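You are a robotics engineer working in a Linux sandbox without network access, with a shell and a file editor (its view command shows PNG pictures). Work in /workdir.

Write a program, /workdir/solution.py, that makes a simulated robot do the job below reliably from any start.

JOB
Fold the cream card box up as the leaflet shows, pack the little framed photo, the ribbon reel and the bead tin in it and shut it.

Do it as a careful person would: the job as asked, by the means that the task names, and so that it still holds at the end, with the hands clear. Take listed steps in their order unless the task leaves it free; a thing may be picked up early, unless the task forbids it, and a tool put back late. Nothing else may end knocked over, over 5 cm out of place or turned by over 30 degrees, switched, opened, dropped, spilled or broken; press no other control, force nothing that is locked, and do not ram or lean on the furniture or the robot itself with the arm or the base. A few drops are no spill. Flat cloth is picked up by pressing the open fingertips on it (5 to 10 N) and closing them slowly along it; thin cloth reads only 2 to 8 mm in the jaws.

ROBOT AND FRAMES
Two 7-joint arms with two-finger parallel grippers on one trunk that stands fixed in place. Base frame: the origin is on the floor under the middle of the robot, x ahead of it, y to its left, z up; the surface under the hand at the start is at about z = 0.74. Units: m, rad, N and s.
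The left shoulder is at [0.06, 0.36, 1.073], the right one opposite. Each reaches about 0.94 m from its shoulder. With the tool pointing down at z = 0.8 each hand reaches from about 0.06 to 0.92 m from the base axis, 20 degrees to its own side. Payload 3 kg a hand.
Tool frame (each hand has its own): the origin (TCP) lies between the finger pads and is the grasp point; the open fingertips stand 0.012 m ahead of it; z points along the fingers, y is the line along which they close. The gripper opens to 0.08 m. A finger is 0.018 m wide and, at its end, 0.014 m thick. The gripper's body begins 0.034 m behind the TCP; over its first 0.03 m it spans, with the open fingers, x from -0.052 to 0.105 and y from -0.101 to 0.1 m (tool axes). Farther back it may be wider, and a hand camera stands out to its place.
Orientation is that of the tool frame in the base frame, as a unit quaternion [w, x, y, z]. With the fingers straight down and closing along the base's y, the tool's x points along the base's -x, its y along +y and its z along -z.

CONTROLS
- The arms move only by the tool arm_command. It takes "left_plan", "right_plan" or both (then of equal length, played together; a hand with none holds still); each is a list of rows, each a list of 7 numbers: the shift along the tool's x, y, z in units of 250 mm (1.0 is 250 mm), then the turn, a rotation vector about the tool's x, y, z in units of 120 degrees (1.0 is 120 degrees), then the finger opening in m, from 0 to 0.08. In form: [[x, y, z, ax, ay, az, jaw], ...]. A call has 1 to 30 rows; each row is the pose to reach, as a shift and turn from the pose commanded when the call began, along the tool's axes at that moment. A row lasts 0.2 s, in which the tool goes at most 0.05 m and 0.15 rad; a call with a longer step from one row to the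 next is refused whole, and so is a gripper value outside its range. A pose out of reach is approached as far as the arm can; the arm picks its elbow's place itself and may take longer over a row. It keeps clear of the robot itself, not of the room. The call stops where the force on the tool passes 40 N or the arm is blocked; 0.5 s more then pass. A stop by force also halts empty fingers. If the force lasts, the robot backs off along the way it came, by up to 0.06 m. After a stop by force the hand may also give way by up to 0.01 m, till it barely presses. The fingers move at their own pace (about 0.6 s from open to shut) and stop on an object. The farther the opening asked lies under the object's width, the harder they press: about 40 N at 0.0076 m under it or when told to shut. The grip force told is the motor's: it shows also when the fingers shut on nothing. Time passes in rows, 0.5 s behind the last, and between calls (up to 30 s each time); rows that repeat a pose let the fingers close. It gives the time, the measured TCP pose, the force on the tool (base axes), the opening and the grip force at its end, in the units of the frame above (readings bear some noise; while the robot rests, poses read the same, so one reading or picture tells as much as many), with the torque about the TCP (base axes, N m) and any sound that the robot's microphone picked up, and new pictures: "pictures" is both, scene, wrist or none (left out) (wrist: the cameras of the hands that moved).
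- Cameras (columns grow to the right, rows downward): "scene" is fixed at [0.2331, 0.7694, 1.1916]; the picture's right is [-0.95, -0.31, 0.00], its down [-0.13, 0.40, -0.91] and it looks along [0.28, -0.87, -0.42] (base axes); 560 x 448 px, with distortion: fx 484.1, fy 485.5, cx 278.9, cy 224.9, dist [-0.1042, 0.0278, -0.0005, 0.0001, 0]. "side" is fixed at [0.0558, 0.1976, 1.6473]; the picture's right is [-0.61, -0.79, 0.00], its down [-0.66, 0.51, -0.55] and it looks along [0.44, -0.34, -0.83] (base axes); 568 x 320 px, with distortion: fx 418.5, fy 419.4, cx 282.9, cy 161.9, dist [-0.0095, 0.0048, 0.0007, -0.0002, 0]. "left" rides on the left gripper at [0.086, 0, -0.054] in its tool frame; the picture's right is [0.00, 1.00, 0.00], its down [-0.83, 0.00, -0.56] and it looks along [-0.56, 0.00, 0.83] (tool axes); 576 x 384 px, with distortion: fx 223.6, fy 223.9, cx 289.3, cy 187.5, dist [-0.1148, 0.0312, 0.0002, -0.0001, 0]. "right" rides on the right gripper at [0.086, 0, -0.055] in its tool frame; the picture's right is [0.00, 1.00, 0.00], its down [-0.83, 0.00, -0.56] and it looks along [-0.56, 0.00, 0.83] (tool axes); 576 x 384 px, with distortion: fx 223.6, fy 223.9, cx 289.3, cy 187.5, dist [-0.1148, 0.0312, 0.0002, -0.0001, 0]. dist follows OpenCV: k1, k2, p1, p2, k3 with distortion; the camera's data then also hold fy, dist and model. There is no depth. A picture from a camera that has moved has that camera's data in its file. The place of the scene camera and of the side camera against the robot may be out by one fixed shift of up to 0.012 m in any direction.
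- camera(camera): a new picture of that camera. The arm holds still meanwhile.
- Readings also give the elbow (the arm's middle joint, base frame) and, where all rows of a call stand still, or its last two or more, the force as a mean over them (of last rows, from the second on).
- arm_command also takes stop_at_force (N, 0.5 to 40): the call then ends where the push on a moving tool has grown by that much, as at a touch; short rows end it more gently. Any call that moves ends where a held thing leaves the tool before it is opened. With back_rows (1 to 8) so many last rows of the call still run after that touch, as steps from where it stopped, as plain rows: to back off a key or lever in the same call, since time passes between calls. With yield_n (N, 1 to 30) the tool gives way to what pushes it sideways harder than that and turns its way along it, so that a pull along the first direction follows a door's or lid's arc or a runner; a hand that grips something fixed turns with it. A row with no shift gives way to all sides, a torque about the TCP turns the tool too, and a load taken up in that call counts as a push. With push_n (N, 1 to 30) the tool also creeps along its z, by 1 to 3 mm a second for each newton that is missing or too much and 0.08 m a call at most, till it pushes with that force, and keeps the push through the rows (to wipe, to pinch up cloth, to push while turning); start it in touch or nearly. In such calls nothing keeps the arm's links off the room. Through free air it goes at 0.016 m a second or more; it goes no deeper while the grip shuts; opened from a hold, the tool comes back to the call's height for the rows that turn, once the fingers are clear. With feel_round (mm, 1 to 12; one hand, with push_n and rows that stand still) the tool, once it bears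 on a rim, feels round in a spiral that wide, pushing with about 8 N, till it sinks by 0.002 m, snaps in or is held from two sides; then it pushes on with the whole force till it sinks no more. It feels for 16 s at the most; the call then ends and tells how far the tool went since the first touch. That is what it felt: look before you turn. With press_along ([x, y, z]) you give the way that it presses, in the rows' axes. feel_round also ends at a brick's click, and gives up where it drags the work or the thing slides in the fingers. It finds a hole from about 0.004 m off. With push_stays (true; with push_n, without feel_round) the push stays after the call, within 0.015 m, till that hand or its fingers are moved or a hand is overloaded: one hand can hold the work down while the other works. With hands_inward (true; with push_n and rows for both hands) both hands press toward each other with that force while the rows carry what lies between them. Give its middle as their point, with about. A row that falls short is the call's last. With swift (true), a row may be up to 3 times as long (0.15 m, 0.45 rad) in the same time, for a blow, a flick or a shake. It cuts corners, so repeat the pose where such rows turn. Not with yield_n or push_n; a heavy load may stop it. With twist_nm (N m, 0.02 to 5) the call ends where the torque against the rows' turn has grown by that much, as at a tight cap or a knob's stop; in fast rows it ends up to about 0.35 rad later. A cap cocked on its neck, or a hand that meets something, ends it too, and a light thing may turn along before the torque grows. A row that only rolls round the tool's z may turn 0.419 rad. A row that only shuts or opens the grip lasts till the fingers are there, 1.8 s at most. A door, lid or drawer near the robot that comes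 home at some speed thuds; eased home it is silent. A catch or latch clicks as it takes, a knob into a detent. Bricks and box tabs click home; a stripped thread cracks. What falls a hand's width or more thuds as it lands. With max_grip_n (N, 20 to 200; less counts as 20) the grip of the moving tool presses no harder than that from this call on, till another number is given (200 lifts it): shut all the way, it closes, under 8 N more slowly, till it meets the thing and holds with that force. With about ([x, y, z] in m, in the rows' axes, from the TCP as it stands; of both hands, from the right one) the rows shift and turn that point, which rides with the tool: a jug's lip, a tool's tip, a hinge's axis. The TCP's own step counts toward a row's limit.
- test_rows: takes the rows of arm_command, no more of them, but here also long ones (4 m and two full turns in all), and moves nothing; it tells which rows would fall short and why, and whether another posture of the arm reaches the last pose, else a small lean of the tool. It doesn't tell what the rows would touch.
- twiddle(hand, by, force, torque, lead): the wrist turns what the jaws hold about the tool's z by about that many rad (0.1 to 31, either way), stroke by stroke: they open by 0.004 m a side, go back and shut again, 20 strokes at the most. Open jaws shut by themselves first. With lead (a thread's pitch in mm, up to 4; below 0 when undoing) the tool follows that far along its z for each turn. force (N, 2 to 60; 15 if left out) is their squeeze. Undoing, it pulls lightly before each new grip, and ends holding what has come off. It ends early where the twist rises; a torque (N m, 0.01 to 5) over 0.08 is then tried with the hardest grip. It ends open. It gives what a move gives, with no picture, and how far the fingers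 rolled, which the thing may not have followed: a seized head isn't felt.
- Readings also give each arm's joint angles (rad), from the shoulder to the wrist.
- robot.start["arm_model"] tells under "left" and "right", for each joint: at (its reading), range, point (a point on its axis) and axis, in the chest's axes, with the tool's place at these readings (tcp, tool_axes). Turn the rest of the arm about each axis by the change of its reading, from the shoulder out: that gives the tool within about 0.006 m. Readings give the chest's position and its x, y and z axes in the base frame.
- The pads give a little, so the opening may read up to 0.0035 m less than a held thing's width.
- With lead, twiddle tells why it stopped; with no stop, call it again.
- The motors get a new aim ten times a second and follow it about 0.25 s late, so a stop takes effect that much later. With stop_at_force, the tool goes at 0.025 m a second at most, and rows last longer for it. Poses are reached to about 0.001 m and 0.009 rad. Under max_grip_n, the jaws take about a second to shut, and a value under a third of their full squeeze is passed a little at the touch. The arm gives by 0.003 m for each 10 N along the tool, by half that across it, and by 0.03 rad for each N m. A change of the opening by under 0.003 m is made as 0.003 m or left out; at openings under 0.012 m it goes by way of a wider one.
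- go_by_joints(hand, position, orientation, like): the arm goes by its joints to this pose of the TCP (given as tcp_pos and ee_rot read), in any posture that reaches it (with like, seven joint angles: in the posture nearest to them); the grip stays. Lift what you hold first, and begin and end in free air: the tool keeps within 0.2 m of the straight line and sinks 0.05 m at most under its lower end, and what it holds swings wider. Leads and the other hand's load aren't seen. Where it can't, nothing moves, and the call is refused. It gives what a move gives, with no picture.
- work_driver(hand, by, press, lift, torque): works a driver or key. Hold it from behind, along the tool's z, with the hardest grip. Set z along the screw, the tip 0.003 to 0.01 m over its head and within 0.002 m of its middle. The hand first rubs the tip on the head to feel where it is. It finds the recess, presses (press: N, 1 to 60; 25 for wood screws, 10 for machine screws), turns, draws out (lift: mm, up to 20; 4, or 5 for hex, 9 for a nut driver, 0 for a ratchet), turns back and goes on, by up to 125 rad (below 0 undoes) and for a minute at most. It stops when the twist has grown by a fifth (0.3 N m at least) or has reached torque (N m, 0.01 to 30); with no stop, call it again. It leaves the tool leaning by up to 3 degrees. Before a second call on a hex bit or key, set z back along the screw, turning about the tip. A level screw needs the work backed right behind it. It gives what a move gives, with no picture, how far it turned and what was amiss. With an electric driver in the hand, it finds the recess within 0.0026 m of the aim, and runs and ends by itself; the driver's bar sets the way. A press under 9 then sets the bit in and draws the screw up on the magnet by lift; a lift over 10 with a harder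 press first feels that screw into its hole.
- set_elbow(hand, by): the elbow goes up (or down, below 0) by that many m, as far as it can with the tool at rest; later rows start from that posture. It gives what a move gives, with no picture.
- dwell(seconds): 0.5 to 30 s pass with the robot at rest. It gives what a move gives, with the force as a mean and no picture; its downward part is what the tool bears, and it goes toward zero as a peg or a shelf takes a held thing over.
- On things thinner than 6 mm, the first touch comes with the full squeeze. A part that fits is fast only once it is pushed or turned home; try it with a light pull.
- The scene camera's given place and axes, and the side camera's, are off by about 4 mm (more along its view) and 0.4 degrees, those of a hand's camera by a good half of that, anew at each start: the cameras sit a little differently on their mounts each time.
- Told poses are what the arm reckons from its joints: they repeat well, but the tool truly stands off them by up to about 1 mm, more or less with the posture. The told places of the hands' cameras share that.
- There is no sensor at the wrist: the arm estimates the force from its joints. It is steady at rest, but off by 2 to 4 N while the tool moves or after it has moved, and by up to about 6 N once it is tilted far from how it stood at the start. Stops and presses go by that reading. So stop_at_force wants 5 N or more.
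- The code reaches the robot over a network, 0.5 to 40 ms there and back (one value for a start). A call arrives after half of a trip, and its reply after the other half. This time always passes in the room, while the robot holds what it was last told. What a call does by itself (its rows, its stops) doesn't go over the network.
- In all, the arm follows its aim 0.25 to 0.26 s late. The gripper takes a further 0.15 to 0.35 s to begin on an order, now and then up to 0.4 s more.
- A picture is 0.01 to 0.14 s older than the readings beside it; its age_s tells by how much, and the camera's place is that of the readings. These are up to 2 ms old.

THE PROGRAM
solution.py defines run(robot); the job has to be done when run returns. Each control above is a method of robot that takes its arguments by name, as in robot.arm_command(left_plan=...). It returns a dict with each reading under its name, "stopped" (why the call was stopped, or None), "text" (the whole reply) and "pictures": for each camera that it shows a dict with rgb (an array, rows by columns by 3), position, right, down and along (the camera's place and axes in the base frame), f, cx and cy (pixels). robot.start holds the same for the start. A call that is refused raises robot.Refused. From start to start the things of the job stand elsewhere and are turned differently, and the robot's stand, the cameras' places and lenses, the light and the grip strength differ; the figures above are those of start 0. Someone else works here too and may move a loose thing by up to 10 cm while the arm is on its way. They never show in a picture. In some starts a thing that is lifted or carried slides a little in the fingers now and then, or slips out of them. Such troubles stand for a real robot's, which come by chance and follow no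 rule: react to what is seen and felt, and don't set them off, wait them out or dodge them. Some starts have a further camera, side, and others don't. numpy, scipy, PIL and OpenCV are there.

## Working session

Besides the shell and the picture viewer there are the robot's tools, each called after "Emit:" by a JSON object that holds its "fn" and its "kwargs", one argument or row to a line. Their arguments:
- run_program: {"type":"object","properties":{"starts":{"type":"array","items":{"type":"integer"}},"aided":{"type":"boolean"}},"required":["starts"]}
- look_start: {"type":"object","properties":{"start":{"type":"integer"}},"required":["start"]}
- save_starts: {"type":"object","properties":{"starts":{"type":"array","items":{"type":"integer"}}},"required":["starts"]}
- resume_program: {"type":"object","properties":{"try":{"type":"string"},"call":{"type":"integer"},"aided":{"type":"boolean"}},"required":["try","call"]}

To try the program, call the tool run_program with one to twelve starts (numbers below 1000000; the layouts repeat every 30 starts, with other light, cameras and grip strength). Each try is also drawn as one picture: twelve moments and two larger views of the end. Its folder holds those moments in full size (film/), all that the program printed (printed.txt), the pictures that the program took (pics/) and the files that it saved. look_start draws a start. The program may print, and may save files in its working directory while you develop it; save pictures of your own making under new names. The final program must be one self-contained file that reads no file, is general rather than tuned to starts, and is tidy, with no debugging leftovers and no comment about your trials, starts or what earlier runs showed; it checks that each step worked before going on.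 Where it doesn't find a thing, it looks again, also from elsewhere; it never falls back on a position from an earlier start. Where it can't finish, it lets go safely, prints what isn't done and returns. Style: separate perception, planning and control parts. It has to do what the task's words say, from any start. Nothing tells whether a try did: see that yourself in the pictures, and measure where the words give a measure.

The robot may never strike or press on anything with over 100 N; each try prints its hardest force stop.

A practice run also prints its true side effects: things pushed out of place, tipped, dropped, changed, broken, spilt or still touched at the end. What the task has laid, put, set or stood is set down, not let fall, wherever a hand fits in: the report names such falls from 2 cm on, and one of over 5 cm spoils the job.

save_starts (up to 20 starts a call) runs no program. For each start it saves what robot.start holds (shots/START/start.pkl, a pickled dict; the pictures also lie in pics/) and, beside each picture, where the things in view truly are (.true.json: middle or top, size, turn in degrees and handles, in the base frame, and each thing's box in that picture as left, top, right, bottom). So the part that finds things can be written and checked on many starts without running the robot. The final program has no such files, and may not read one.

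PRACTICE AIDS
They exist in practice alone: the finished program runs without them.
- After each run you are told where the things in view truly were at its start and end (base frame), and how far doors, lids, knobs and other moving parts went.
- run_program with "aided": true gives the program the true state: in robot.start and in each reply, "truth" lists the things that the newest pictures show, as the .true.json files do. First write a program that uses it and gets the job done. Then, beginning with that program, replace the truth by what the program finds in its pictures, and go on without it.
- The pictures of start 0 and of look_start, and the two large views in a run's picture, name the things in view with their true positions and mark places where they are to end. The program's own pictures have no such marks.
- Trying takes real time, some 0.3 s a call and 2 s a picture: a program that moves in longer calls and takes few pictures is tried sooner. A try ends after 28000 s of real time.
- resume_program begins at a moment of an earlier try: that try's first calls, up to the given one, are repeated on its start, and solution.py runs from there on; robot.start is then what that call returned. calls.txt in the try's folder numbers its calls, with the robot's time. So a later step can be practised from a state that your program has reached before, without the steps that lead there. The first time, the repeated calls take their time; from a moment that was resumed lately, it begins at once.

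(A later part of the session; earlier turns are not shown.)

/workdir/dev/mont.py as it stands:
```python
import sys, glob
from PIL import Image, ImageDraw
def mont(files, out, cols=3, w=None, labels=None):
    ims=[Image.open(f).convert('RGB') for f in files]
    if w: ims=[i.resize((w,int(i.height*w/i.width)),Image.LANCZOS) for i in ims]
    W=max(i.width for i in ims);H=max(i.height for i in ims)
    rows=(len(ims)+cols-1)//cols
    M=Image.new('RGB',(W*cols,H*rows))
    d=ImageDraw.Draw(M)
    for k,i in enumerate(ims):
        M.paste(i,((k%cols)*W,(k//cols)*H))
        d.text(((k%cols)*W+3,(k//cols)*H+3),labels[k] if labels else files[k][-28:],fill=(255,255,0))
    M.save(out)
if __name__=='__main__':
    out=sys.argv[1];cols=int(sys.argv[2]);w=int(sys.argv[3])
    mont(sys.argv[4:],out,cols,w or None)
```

View /workdir/out/l2.png

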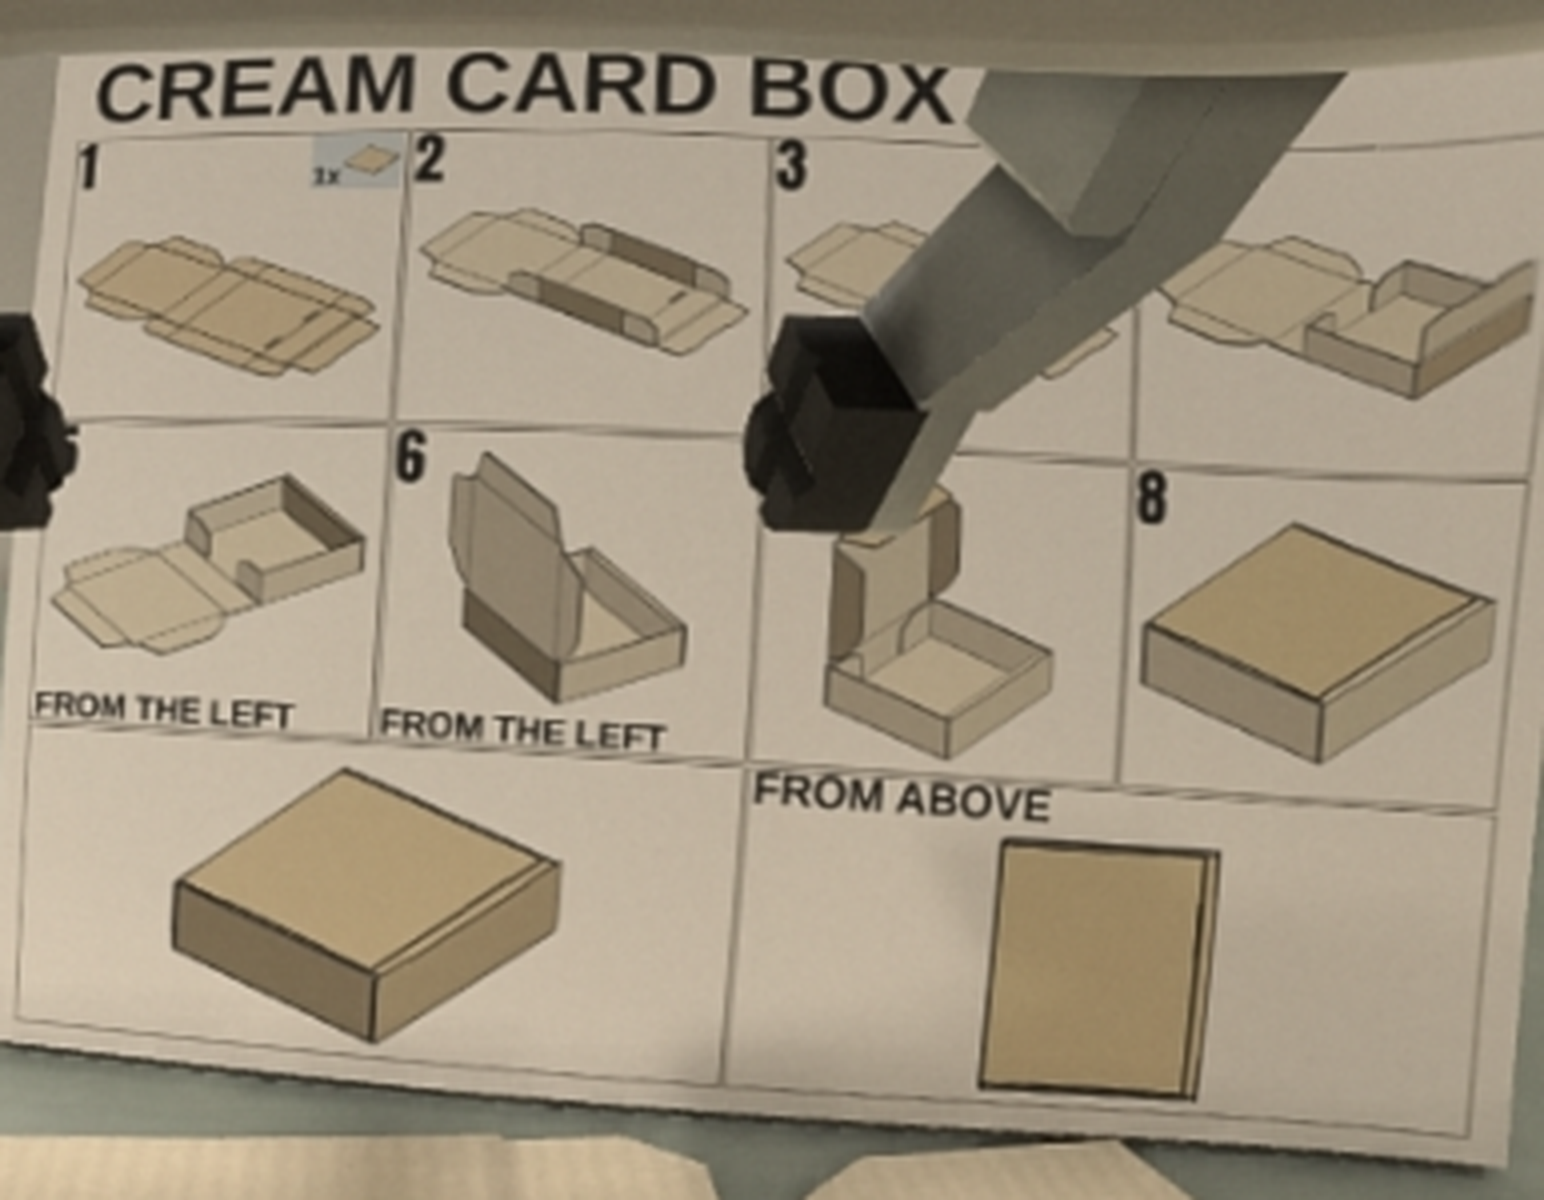

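View /workdir/out/l3.png

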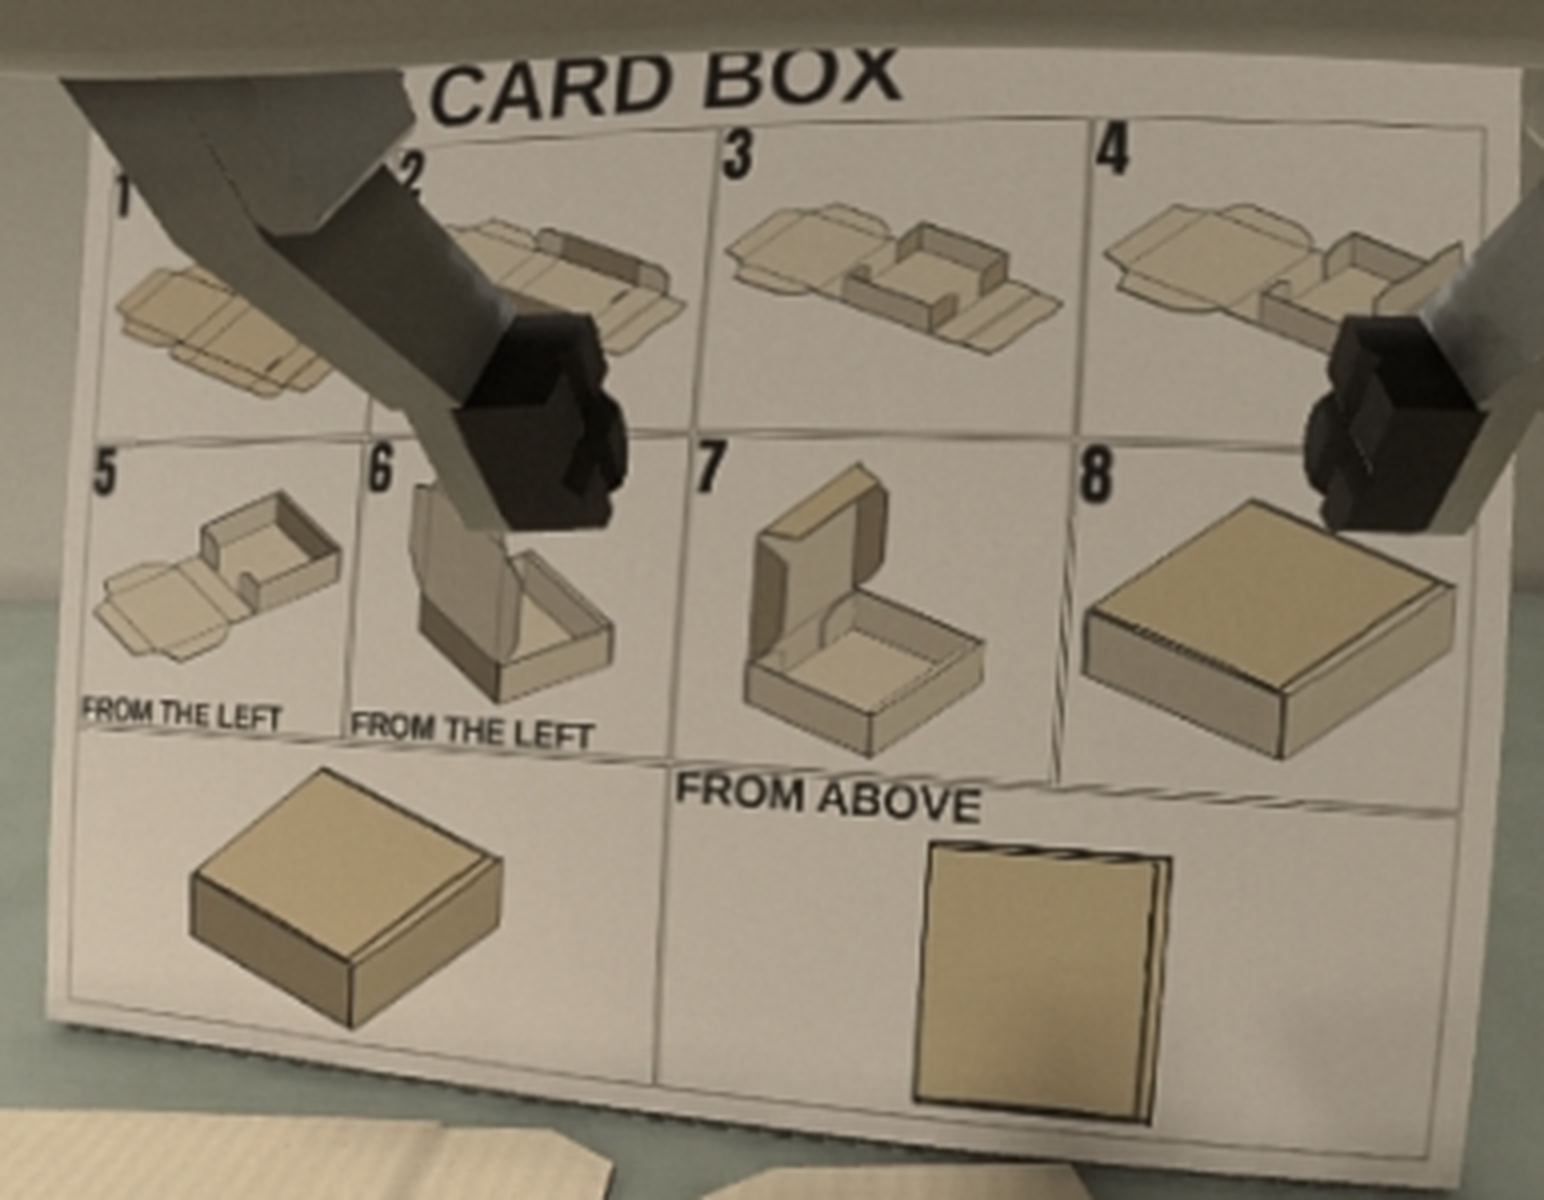

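```bash
cd /workdir; cat > dev/common.py <<'EOF'
import json,glob,pickle,numpy as np,cv2
def truth(s):
    T={}
    for f in glob.glob(f'/workdir/shots/{s}/pics/*.true.json'):
        for t in json.load(open(f))['things']: T.setdefault(t['name'],t)
    return T
def loadpic(png):
    c=json.load(open(png[:-4]+'.json'))
    c={k:(np.array(v) if isinstance(v,list) else v) for k,v in c.items()}
    c['rgb']=cv2.imread(png)[:,:,::-1].copy()
    return c
def proj(c,P):
    d=P-c['position']; z=d@c['along']; x=d@c['right']/z; y=d@c['down']/z
    k1,k2,p1,p2,k3=c['dist']; r2=x*x+y*y; g=1+k1*r2+k2*r2*r2
    xd=x*g+2*p1*x*y+p2*(r2+2*x*x); yd=y*g+p1*(r2+2*y*y)+2*p2*x*y
    return np.stack([c['f']*xd+c['cx'],c['fy']*yd+c['cy']],-1)
EOF
python3 - <<'EOF'
import sys; sys.path.insert(0,'dev')
from common import *
from collections import defaultdict
A=defaultdict(list)
for s in range(30):
    T=truth(s); b=T['cream card box']; c=np.array(b['centre'])
    yaw=np.radians(b['yaw'])
    # refine yaw
    if 'cream card box lid flap' in T and 'cream card box wall top' in T:
        d=np.array(T['cream card box lid flap']['pivot'])-np.array(T['cream card box wall top']['pivot'])
        yaw=np.arctan2(d[1],d[0])-np.pi/2
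    R=np.array([[np.cos(yaw),-np.sin(yaw),0],[np.sin(yaw),np.cos(yaw),0],[0,0,1]])
    for n,t in T.items():
        if 'pivot' in t:
            A[n].append(np.r_[R.T@(t['pivot']-c),R.T@(t['centre']-c),R.T@np.array(t['axis'])])
np.set_printoptions(precision=1,suppress=True,linewidth=200)
for n,v in A.items(): print(n[15:].ljust(18),len(v),np.mean(v,0)[[0,1,3,4]]*1000,np.mean(v,0)[6:])
T=truth(23); c=np.array(T['cream card box']['centre'])
d=np.array([0.587,-0.211])-np.array([0.578,0.196]); yaw=np.arctan2(d[1],d[0])-np.pi/2
R=np.array([[np.cos(yaw),-np.sin(yaw),0],[np.sin(yaw),np.cos(yaw),0],[0,0,1]])
S=3.4
ys=np.arange(-190,320,1/S)/1000; xs=np.arange(-145,0,1/S)/1000
X,Y=np.meshgrid(xs,ys,indexing='ij')
P=np.stack([X,Y,np.full_like(X,0.0015)],-1)@R.T+c+[0,0,0.0005]
outs=[]
for f in ('013','014','016'):
    cam=loadpic(f'runs/003_start23/pics/{f}_left.png')
    uv=proj(cam,P).astype(np.float32)
    im=cv2.remap(cam['rgb'],uv[...,0],uv[...,1],cv2.INTER_CUBIC)
    outs.append(im)
k1=int((-20+190)*S);k2=int((140+190)*S)
im=np.concatenate([outs[0][:,:k1],outs[1][:,k1:k2],outs[2][:,k2:]],1).copy()
for y in range(-180,320,20):
    u=int((y+190)*S); cv2.line(im,(u,0),(u,8),(255,0,0),1); cv2.putText(im,str(y),(u-14,22),0,0.4,(255,0,0),1)
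for x in range(-140,0,10):
    v=int((x+145)*S); cv2.line(im,(0,v),(8,v),(255,0,0),1); cv2.putText(im,str(x),(10,v+4),0,0.4,(255,0,0),1)
cv2.imwrite('out/rect.png',im[:,:,::-1])
EOF
```

```text
right lid wing     26 [ 82.  193.4  99.2 196.1] [ 0. -1.  0.]
lid flap           27 [  0.1 264.6  -0.1 282.8] [1. 0. 0.]
lid                29 [ -0.  121.7  -0.1 193.2] [1. 0. 0.]
right front ear    25 [ 109.8  -73.2  109.2 -101.8] [-1. -0.  0.]
inner wall         28 [   0.1 -128.4    0.1 -150.6] [-1. -0.  0.]
wall top           30 [   0.  -121.7    0.1 -125.2] [-1. -0.  0.]
front wall         25 [  0.1 -76.6   0.  -99.4] [-1. -0.  0.]
right back ear     20 [109.7  73.2 108.9  98.7] [1. 0. 0.]
right side         18 [ 86.5   0.2 109.2   0.1] [ 0. -1.  0.]
back wall          27 [ 0.1 76.5 -0.  99.3] [1. 0. 0.]
left lid wing      25 [-82.1 193.3 -99.3 196.1] [-0.  1.  0.]
left back ear      17 [-109.9   73.1 -109.1   98.5] [1. 0. 0.]
left side          9 [ -86.5   -0.  -109.2   -0.1] [0. 1. 0.]
left front ear     15 [-109.9  -73.3 -109.1 -101.8] [-1. -0.  0.]
```

View /workdir/out/rect.png

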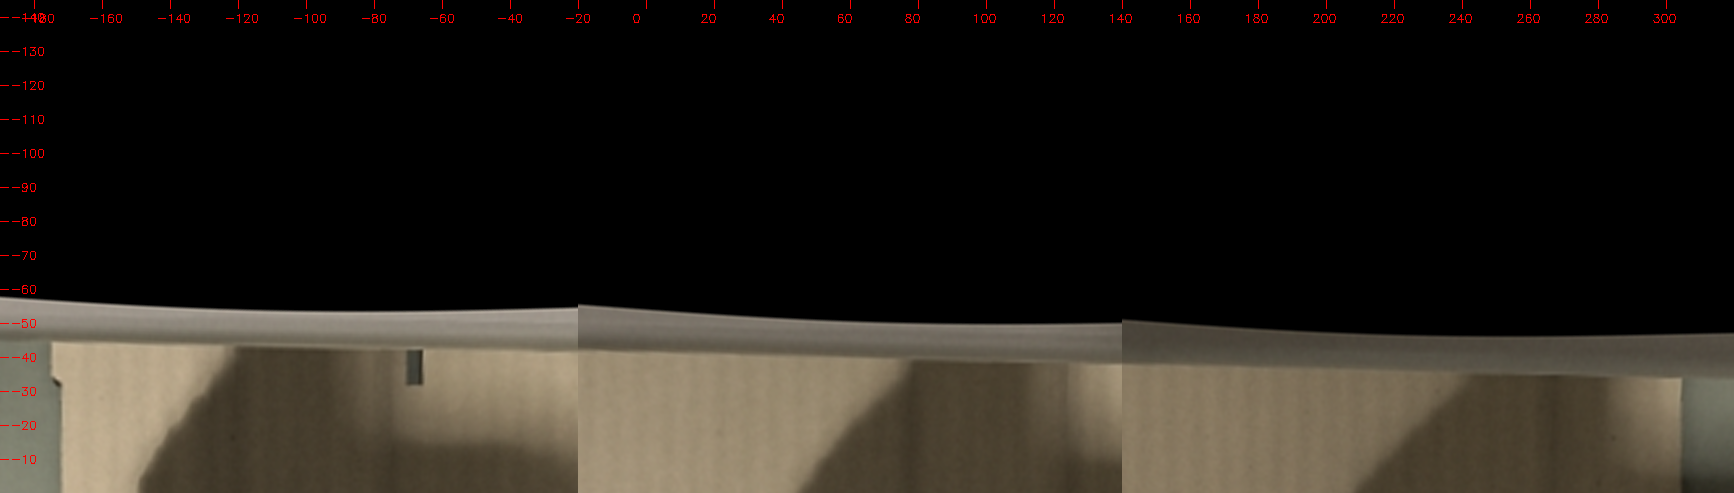

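```bash
cd /workdir; python3 - <<'EOF'
import sys; sys.path.insert(0,'dev')
from common import *
T=truth(23); c=np.array(T['cream card box']['centre'])
d=np.array([0.587,-0.211])-np.array([0.578,0.196]); yaw=np.arctan2(d[1],d[0])-np.pi/2
R=np.array([[np.cos(yaw),-np.sin(yaw),0],[np.sin(yaw),np.cos(yaw),0],[0,0,1]])
S=6
outs=[]
for f,(y0,y1) in (('013',(-190,-30)),('014',(40,200)),('016',(160,320))):
    ys=np.arange(y0,y1,1/S)/1000; xs=np.arange(20,145,1/S)/1000
    X,Y=np.meshgrid(xs,ys,indexing='ij')
    P=np.stack([X,Y,np.full_like(X,0.0015)],-1)@R.T+c+[0,0,0.0005]
    cam=loadpic(f'runs/003_start23/pics/{f}_left.png')
    uv=proj(cam,P).astype(np.float32)
    im=cv2.remap(cam['rgb'],uv[...,0],uv[...,1],cv2.INTER_CUBIC)
    for y in range(y0,y1,10):
        u=int((y-y0)*S); cv2.line(im,(u,0),(u,8),(255,0,0),1); cv2.putText(im,str(y),(u-14,22),0,0.4,(255,0,0),1)
        for x in range(20,145,10): cv2.circle(im,(u,int((x-20)*S)),1,(0,0,255),-1)
    for x in range(20,145,10):
        v=int((x-20)*S); cv2.line(im,(0,v),(8,v),(255,0,0),1); cv2.putText(im,str(x),(10,v+4),0,0.4,(255,0,0),1)
    outs.append(im)
im=np.concatenate([np.concatenate(outs[:2],1),np.concatenate([outs[2],outs[2]*0],1)],0)
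cv2.imwrite('out/rect.png',im[:,:,::-1])
EOF
```

```text
(no output)
```

View /workdir/out/rect.png

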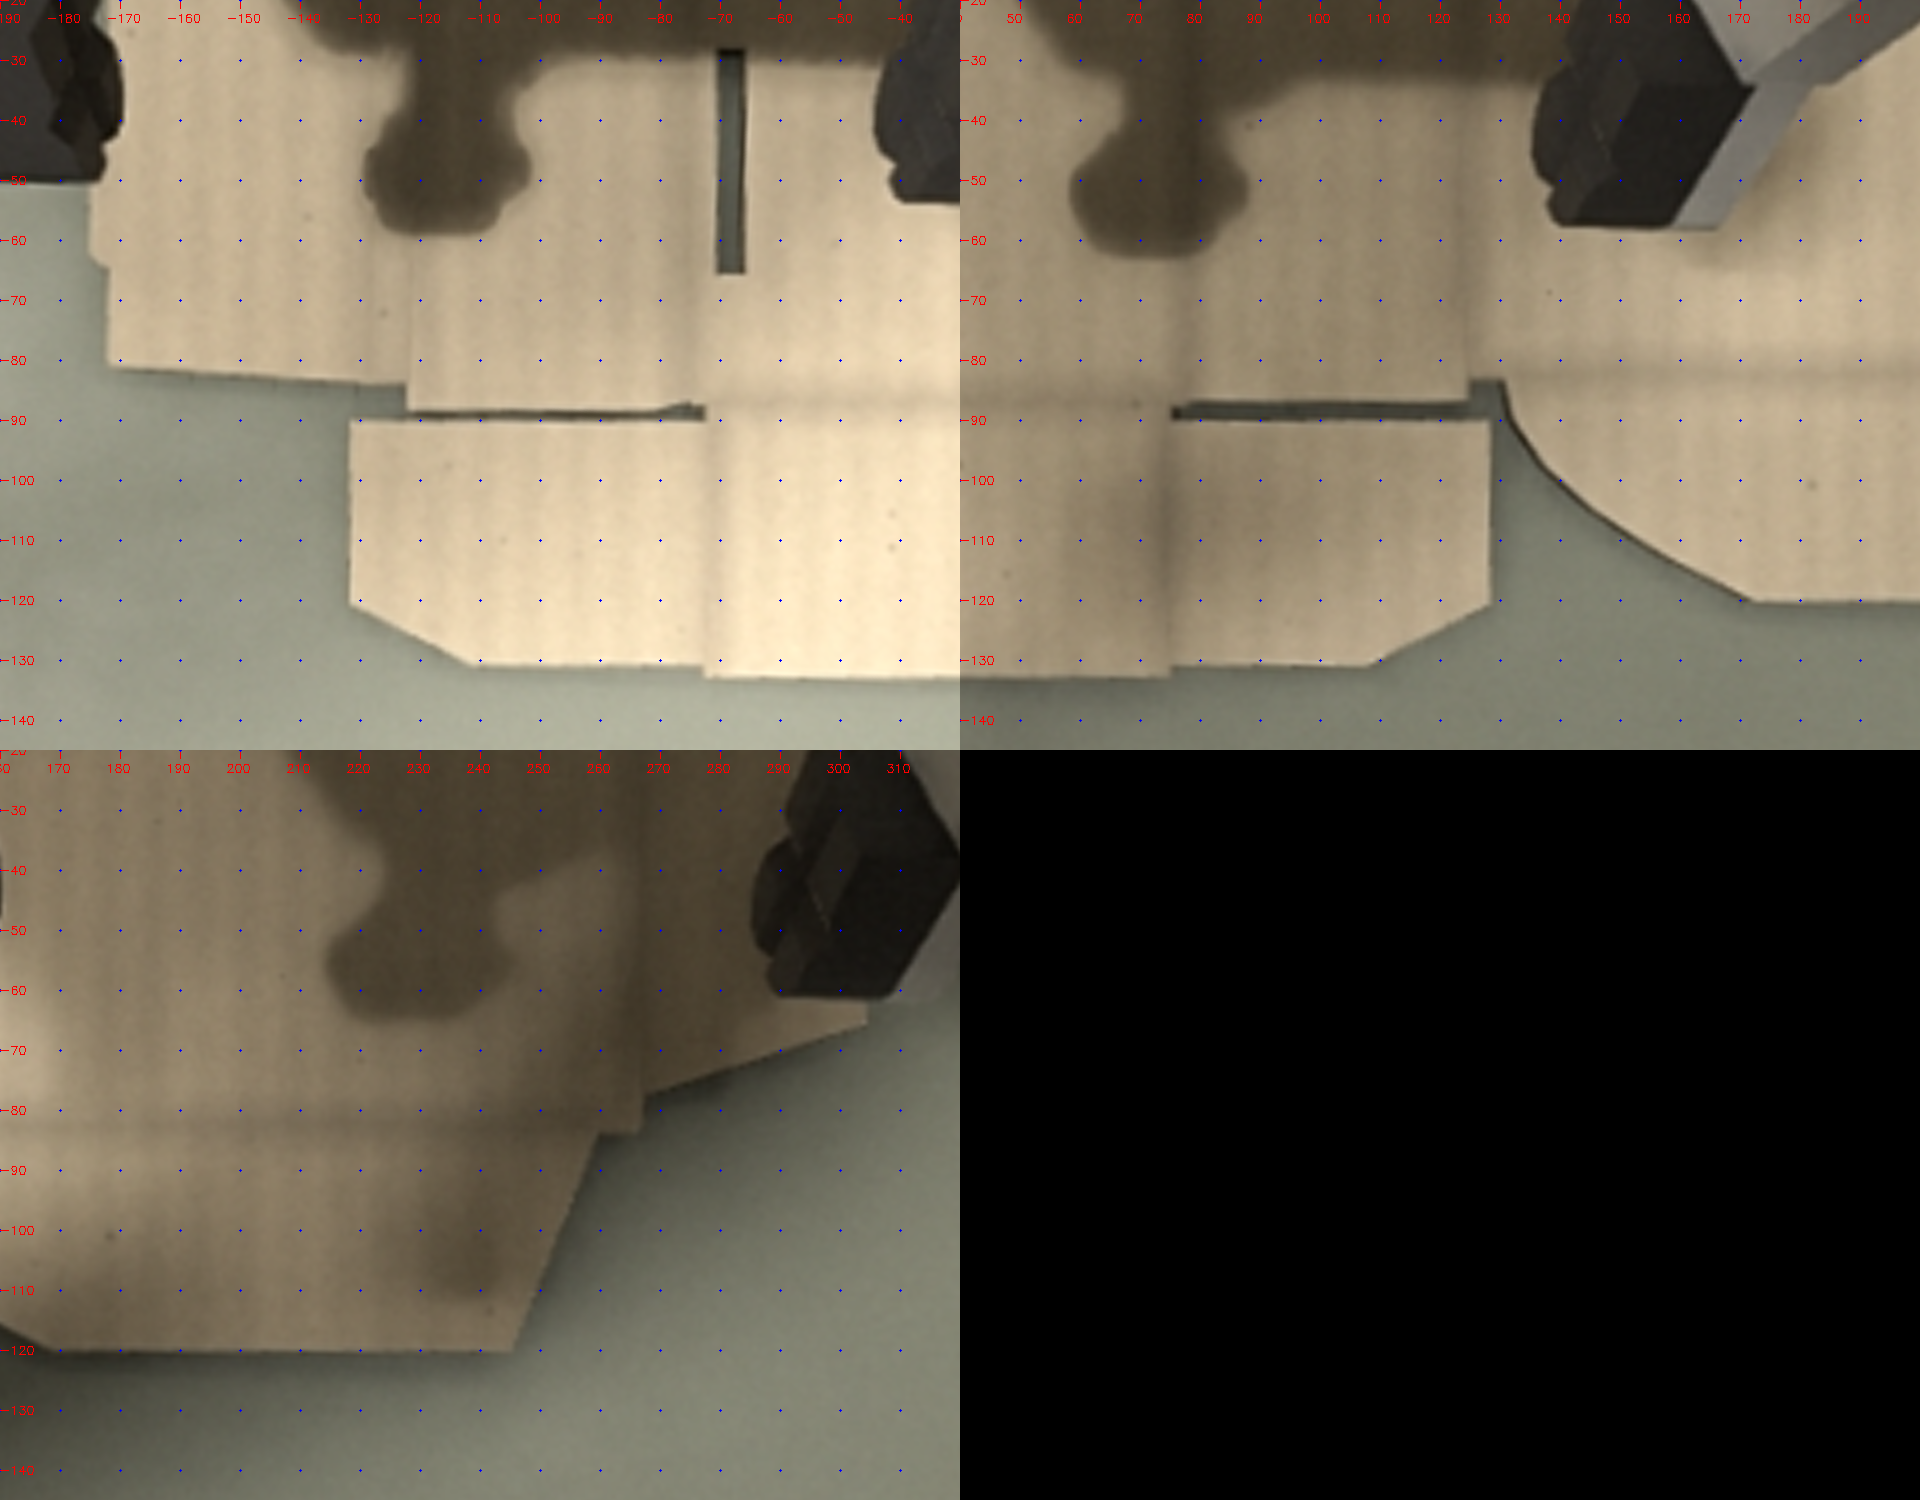

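```bash
cd /workdir; cat > dev/lib.py <<'EOF'
import numpy as np, cv2
from scipy.spatial.transform import Rotation as Rot
np.set_printoptions(precision=4,suppress=True,linewidth=200)
def quat_R(q): return Rot.from_quat([q[1],q[2],q[3],q[0]]).as_matrix()
def R_quat(R):
    q=Rot.from_matrix(R).as_quat(); return [q[3],q[0],q[1],q[2]]
def rot(axis,deg):
    a=np.array(axis,float); return Rot.from_rotvec(a/np.linalg.norm(a)*np.radians(deg)).as_matrix()
X,Y,Z=np.eye(3)
DOWN=np.diag([-1.,1.,-1.])
def V(*a): return np.array(a,float)
def tool(xdir,zdir=-Z):
    z=np.array(zdir,float); z/=np.linalg.norm(z); x=np.array(xdir,float); x=x-z*(x@z); x/=np.linalg.norm(x)
    return np.stack([x,np.cross(z,x),z],1)
SHORT={'right side':'Rs','left side':'Ls','right front ear':'RFe','left front ear':'LFe','right back ear':'RBe','left back ear':'LBe','front wall':'F','wall top':'T','inner wall':'I','back wall':'B','lid':'L','lid flap':'Fl','right lid wing':'Rw','left lid wing':'Lw'}
class Bot:
    def __init__(s,robot):
        s.r=robot; s.last=robot.start; s.T={}; s.n=0
        s.cmd={h:[np.array(s.last[h+'_tcp_pos']),quat_R(s.last[h+'_ee_rot'])] for h in ('left','right')}
        s.jaw={h:min(0.08,max(0,s.last[h+'_width'])) for h in s.cmd}
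        s.note(s.last)
    def note(s,r):
        s.last=r
        tr=r.get('truth')
        if isinstance(tr,dict): tr=tr.get('things')
        s.fresh={}
        for t in tr or []:
            s.T[t['name']]=t; s.fresh[t['name']]=t
    def meas(s,h): return np.array(s.last[h+'_tcp_pos']),quat_R(s.last[h+'_ee_rot'])
    def force(s,h): return np.array(s.last[h+'_contact_force'])
    def dense(s,h,way,step,astep):
        p0,R0=s.cmd[h]; j0=s.jaw[h]; out=[]
        for w in way:
            p=np.array(w[0],float); R=R0 if w[1] is None else w[1]; j=w[2] if len(w)>2 else j0
            rv=Rot.from_matrix(R0.T@R).as_rotvec()
            n=int(max(np.linalg.norm(p-p0)/step,np.linalg.norm(rv)/astep)-1e-6)+1
            for k in range(1,n+1): out.append((p0+(p-p0)*k/n,R0@Rot.from_rotvec(rv*k/n).as_matrix(),j))
            p0,R0,j0=p,R,j
        return out
    def move(s,left=None,right=None,step=0.045,astep=0.14,pics='none',free=False,**kw):
        P={h:s.dense(h,w,step,astep) for h,w in (('left',left),('right',right)) if w}
        n=max(len(v) for v in P.values())
        for h in P: P[h]+= [P[h][-1]]*(n-len(P[h]))
        i=0
        while i<n:
            j=min(n,i+30)
            for h in P:
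                for k in range(i,j):
                    if np.linalg.norm(Rot.from_matrix(s.cmd[h][1].T@P[h][k][1]).as_rotvec())>2.0: j=min(j,k); break
            a={}
            for h in P:
                p0,R0=s.cmd[h]
                a[h+'_plan']=[[float(v) for v in list(R0.T@(p-p0)/0.25)+list(Rot.from_matrix(R0.T@R).as_rotvec()/np.radians(120))+[jw]] for p,R,jw in P[h][i:j]]
            r=s.r.arm_command(**a,pictures=pics if j==n else 'none',**kw); s.n+=1
            s.note(r)
            for h in P:
                p,R,jw=P[h][j-1]; s.jaw[h]=jw
                pm,Rm=s.meas(h)
                if r['stopped'] or 'push_n' in kw or np.linalg.norm(pm-p)>0.008:
                    s.cmd[h]=[pm,Rm if r['stopped'] or np.linalg.norm(pm-p)>0.008 else R]
                elif free:
                    s.cmd[h]=[p+0.4*(pm-p),R@Rot.from_rotvec(0.3*Rot.from_matrix(R.T@Rm).as_rotvec()).as_matrix()]
                else: s.cmd[h]=[p,R]
            ex=[l for l in r['text'].split('\n') if not l.startswith(('left_','right_','chest','clock','left joints allow','right joints allow'))]
            if ex: print('   !',s.n,' | '.join(ex)[:300])
            if r['stopped']: break
            i=j
        return r
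    def go(s,h,p,R=None,jaw=None,**kw):
        return s.move(**{h:[(p,R,s.jaw[h] if jaw is None else jaw)]},**kw)
    def path(s,h,way,**kw): return s.move(**{h:way},**kw)
    def cam(s,c):
        r=s.r.camera(camera=c); s.n+=1; s.note(r); return r
    def angles(s):
        return ' '.join(f"{v}={s.fresh['cream card box '+k]['now']:.0f}" for k,v in SHORT.items() if 'cream card box '+k in s.fresh)
    def show(s,tag,h=None):
        b=s.fresh.get('cream card box')
        print(f'[{s.n}] {tag}:',s.angles(),'| box',b and (b['centre'],b['yaw'],b['tilt']), *( ['|',s.meas(h)[0],'F',s.force(h),'w',s.last[h+'_width']] if h else []))
    def frame(s):
        b=s.T['cream card box']; c=np.array(b['centre']); c[2]=0.74
        yaw=b['yaw']
        return c,rot(Z,yaw)
EOF
cat > dev/mk.sh <<'EOF'
#!/bin/bash
cat /workdir/dev/lib.py "$@" > /workdir/solution.py
EOF
chmod +x dev/mk.sh
cat > dev/e1.py <<'EOF'

def run(robot):
    b=Bot(robot); c,B=b.frame()
    W=lambda x,y,z: c+B@V(x,y,z)/1000
    # holder: right hand, leaning toward the lid
    RH=tool(-X,rot(X,20)@-Z)
    RH=tool(-Y,rot(X,12)@-Z)
    RL=tool(-X)
    b.move(left=[(W(170,-60,120),RL,0.04)],right=[(W(-20,70,80),RH,0.04)],free=True)
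    b.go('right',W(-20,70,24),free=True)
    b.go('right',W(-20,70,5),stop_at_force=5,step=0.003); b.show('touch','right')
    b.path('right',[b.cmd['right']]*4,push_n=15,push_stays=True); b.show('hold','right')
    b.go('left',W(150,-50,22),free=True); b.show('above','left')
    b.go('left',W(150,-50,0),stop_at_force=5,step=0.002); b.show('touch','left')
    z=b.meas('left')[0][2]*1000-740+0.7
    b.go('left',W(150,-50,z),pics='both'); b.show('up','left')
    for x in (143,141,140,139,138):
        b.go('left',W(x,-50,z)); b.show(f'x{x}','left')
    for a in (5,10,20,30):
        r=45.5
        b.go('left',W(138-r*(1-np.cos(np.radians(a))),-50,z+r*np.sin(np.radians(a))),step=0.002,pics='both'); b.show(f'a{a}','left')
EOF
dev/mk.sh dev/e1.py
```

```text
(no output)
```

Emit:
{"fn": "run_program", "kwargs": {
  "starts": [9],
  "aided": true
}}

```text
start 9: the program ran to its end; ended at 19 s after 16 calls; force stops 0; side effects: gb box is still touched; picture: runs/004_start9/film.png
truly, at the start (base frame, m): cream card box middle [0.62, 0.025, 0.741], turned 179.0 degrees; little framed photo middle [0.667, 0.307, 0.748], turned -74.0 degrees; cream card box inside top [0.62, 0.023, 0.743], turned 179.0 degrees; ribbon reel middle [0.53, 0.287, 0.749], turned -102.0 degrees; bead tin middle [0.608, -0.348, 0.749], turned -75.0 degrees; cream card box lid middle [0.616, -0.169, 0.741], turned to 0.0 degrees (shut 90.0, open 0.0); cream card box lid flap middle [0.614, -0.258, 0.741], turned to 0.0 degrees (shut 90.0, open 0.0); cream card box right lid wing middle [0.516, -0.169, 0.741], turned to 0.0 degrees (shut 90.0, open 0.0); cream card box right front ear middle [0.513, 0.129, 0.741], turned to -0.0 degrees (shut 90.0, open 0.0);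 cream card box inner wall middle [0.623, 0.175, 0.741], turned to 0.0 degrees (shut 90.0, open 0.0); cream card box wall top middle [0.622, 0.15, 0.741], turned to -0.0 degrees (shut 90.0, open 0.0); cream card box left lid wing middle [0.715, -0.174, 0.741], turned to 0.0 degrees (shut 90.0, open 0.0); cream card box back wall middle [0.618, -0.075, 0.741], turned to -0.0 degrees (shut 90.0, open 0.0); cream card box front wall middle [0.622, 0.124, 0.741], turned to -0.0 degrees (shut 90.0, open 0.0); cream card box right back ear middle [0.509, -0.072, 0.741], turned to 0.0 degrees (shut 90.0, open 0.0); cream card box left back ear middle [0.727, -0.076, 0.741], turned to 0.0 degrees (shut 90.0, open 0.0)
truly, at the end (base frame, m): cream card box middle [0.622, 0.026, 0.741], turned 179.0 degrees; little framed photo middle [0.667, 0.307, 0.748], turned -74.0 degrees; cream card box inside top [0.622, 0.024, 0.743], turned 179.0 degrees; ribbon reel middle [0.53, 0.287, 0.749], turned -102.0 degrees; bead tin middle [0.608, -0.348, 0.749], turned -75.0 degrees; cream card box back wall middle [0.619, -0.073, 0.741], turned to 0.1 degrees (shut 90.0, open 0.0); cream card box right side middle [0.513, 0.028, 0.742], turned to 0.8 degrees (shut 90.0, open 0.0); cream card box right front ear middle [0.515, 0.13, 0.742], turned to -0.0 degrees (shut 90.0, open 0.0); cream card box left back ear middle [0.728, -0.075, 0.742], turned to 1.0 degrees (shut 90.0, open 0.0); cream card box left side middle [0.731, 0.023, 0.741], turned to 0.1 degrees (shut 90.0, open 0.0); cream card box lid middle [0.617, -0.167, 0.742], turned to -0.1 degrees (shut 90.0, open 0.0); cream card box right back ear middle [0.511, -0.07, 0.742], turned to 0.6 degrees (shut 90.0, open 0.0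); cream card box front wall middle [0.624, 0.125, 0.742], turned to -0.0 degrees (shut 90.0, open 0.0); cream card box left lid wing middle [0.716, -0.172, 0.742], turned to 0.0 degrees (shut 90.0, open 0.0); cream card box wall top middle [0.624, 0.151, 0.742], turned to -0.0 degrees (shut 90.0, open 0.0); cream card box inner wall middle [0.625, 0.176, 0.742], turned to -0.0 degrees (shut 90.0, open 0.0)
truly, parts that move: cream card box lid turns from 90 (shut) to 0 (open) degrees: 0 at the start, -0.1 to 0 on the way, -0.1 at the end; cream card box lid flap turns from 90 (shut) to 0 (open) degrees: 0 at the start, 0 to 0 on the way, 0 at the end; cream card box right lid wing turns from 90 (shut) to 0 (open) degrees: 0 at the start, 0 to 0 on the way, -0 at the end; cream card box right front ear turns from 90 (shut) to 0 (open) degrees: -0 at the start, -0 to -0 on the way, -0 at the end; cream card box inner wall turns from 90 (shut) to 0 (open) degrees: 0 at the start, 0 to 0 on the way, -0 at the end; cream card box wall top turns from 90 (shut) to 0 (open) degrees: -0 at the start, -0 to -0 on the way, -0 at the end; cream card box left lid wing turns from 90 (shut) to 0 (open) degrees: 0 at the start, 0 to 0 on the way, 0 at the end; cream card box back wall turns from 90 (shut) to 0 (open) degrees: -0 at the start, -0 to 0.6 on the way, 0.1 at the end
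as asked; the commanded pose now lies on the row's line, as far along as the tool got
[3] touch: Rs=0 Ls=0 RFe=-0 LFe=-0 RBe=0 LBe=0 F=-0 B=0 L=-0 Rw=-0 Lw=0 | box ([0.62, 0.025, 0.741], 179.0, 0) | [ 0.6389 -0.0456  0.757 ] F [ 1.8 -0.1  1.3] w 0.04
[4] hold: Rs=0 Ls=0 RFe=-0 LFe=0 RBe=0 LBe=0 F=-0 B=0 L=-0 Rw=-0 Lw=0 | box ([0.62, 0.025, 0.741], 179.0, 0) | [ 0.6394 -0.0449  0.7566] F [-2.2 -4.3 13.3] w 0.04
[5] above: Rs=0 Ls=0 RFe=-0 RBe=0 LBe=0 F=-0 T=-0 B=0 L=-0 Rw=-0 Lw=0 | box ([0.621, 0.025, 0.741], 179.0, 0) | [0.4704 0.0775 0.7616] F [ 0.3 -1.6 -0.4] w 0.04
   ! 6 stopped in row 7 (left hand): the force on the tool changed by as much as was asked; the commanded pose now lies on the row's line, as far along as the tool got
[6] touch: Rs=0 Ls=0 RFe=-0 RBe=0 LBe=0 F=-0 T=-0 B=0 L=-0 Rw=-0 Lw=0 | box ([0.621, 0.025, 0.741], 179.0, 0) | [0.4708 0.0776 0.7524] F [ 1.2 -1.1 -0.2] w 0.04
[7] up: Rs=0 Ls=0 RFe=-0 RBe=0 LBe=0 F=-0 T=-0 B=0 L=-0 Rw=-0 Lw=0 | box ([0.621, 0.025, 0.741], 179.0, 0) | [0.4708 0.0776 0.7525] F [ 0.9 -0.8 -0.2] w 0.04
[8] x143: Rs=0 Ls=0 RFe=-0 RBe=0 LBe=0 F=-0 T=-0 B=0 L=-0 Rw=-0 Lw=0 | box ([0.621, 0.026, 0.741], 179.0, 0) | [0.4775 0.0778 0.7528] F [ 0.3 -1.5 -0.9] w 0.04
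[9] x141: Rs=0 Ls=0 RFe=-0 RBe=0 LBe=0 F=-0 T=-0 I=-0 B=0 L=-0 Lw=0 | box ([0.621, 0.026, 0.741], 179.0, 0) | [0.4795 0.0774 0.7534] F [-0.4 -1.  -0.4] w 0.04
[10] x140: Rs=0 Ls=0 RFe=-0 RBe=0 LBe=0 F=-0 T=-0 I=-0 B=0 L=-0 Lw=0 | box ([0.621, 0.026, 0.741], 179.0, 0) | [0.4804 0.0775 0.7528] F [-1.  -2.1 -1.9] w 0.04
[11] x139: Rs=0 Ls=0 RFe=-0 RBe=0 LBe=0 F=-0 T=-0 I=-0 B=0 L=-0 Lw=0 | box ([0.621, 0.026, 0.741], 179.0, 0) | [0.4806 0.0774 0.7528] F [-3.5 -1.  -0.9] w 0.0399
[12] x138: Rs=0 Ls=0 RFe=-0 RBe=0 LBe=0 F=-0 T=-0 I=-0 B=0 L=-0 Lw=0 | box ([0.621, 0.026, 0.741], 179.0, 0) | [0.4812 0.0777 0.7525] F [-5.1 -0.9 -0.6] w 0.04
[13] a5: Rs=3 Ls=0 RFe=-0 RBe=0 LBe=0 F=-0 T=-0 I=-0 B=1 L=-0 Lw=0 | box ([0.621, 0.026, 0.742], 179.0, 1) | [0.4813 0.0778 0.7562] F [-3.1  0.  -2.6] w 0.0399
[14] a10: Rs=1 Ls=0 RFe=-0 RBe=1 LBe=1 F=-0 T=-0 I=-0 B=0 L=-0 Lw=0 | box ([0.622, 0.026, 0.741], 179.0, 0) | [0.4844 0.0773 0.7612] F [-1.  -1.  -1.1] w 0.04
[15] a20: Rs=1 Ls=0 RFe=-0 RBe=1 LBe=1 F=-0 T=-0 I=-0 B=0 L=-0 Lw=0 | box ([0.622, 0.026, 0.741], 179.0, 0) | [0.4856 0.0778 0.7694] F [-1.  -1.6 -0.4] w 0.04
[16] a30: Rs=1 Ls=0 RFe=-0 RBe=1 LBe=1 F=-0 T=-0 I=-0 B=0 L=-0 Lw=0 | box ([0.622, 0.026, 0.741], 179.0, 0) | [0.4894 0.0775 0.7754] F [-0.4 -2.  -1.1] w 0.04
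```

```bash
cd /workdir; ls runs/004_start9/pics | tr '\n' ' '; python3 dev/mont.py out/m1.png 3 0 $(ls runs/004_start9/pics/*.png | grep -v /000 | head -9)
```

```text
000_left.json 000_left.png 000_right.json 000_right.png 000_scene.json 000_scene.png 000_side.json 000_side.png 008_left.json 008_left.png 008_scene.json 008_scene.png 014_left.json 014_left.png 014_scene.json 014_scene.png 015_left.json 015_left.png 015_scene.json 015_scene.png 016_left.json 016_left.png 016_scene.json 016_scene.png 017_left.json 017_left.png 017_scene.json 017_scene.png 
```

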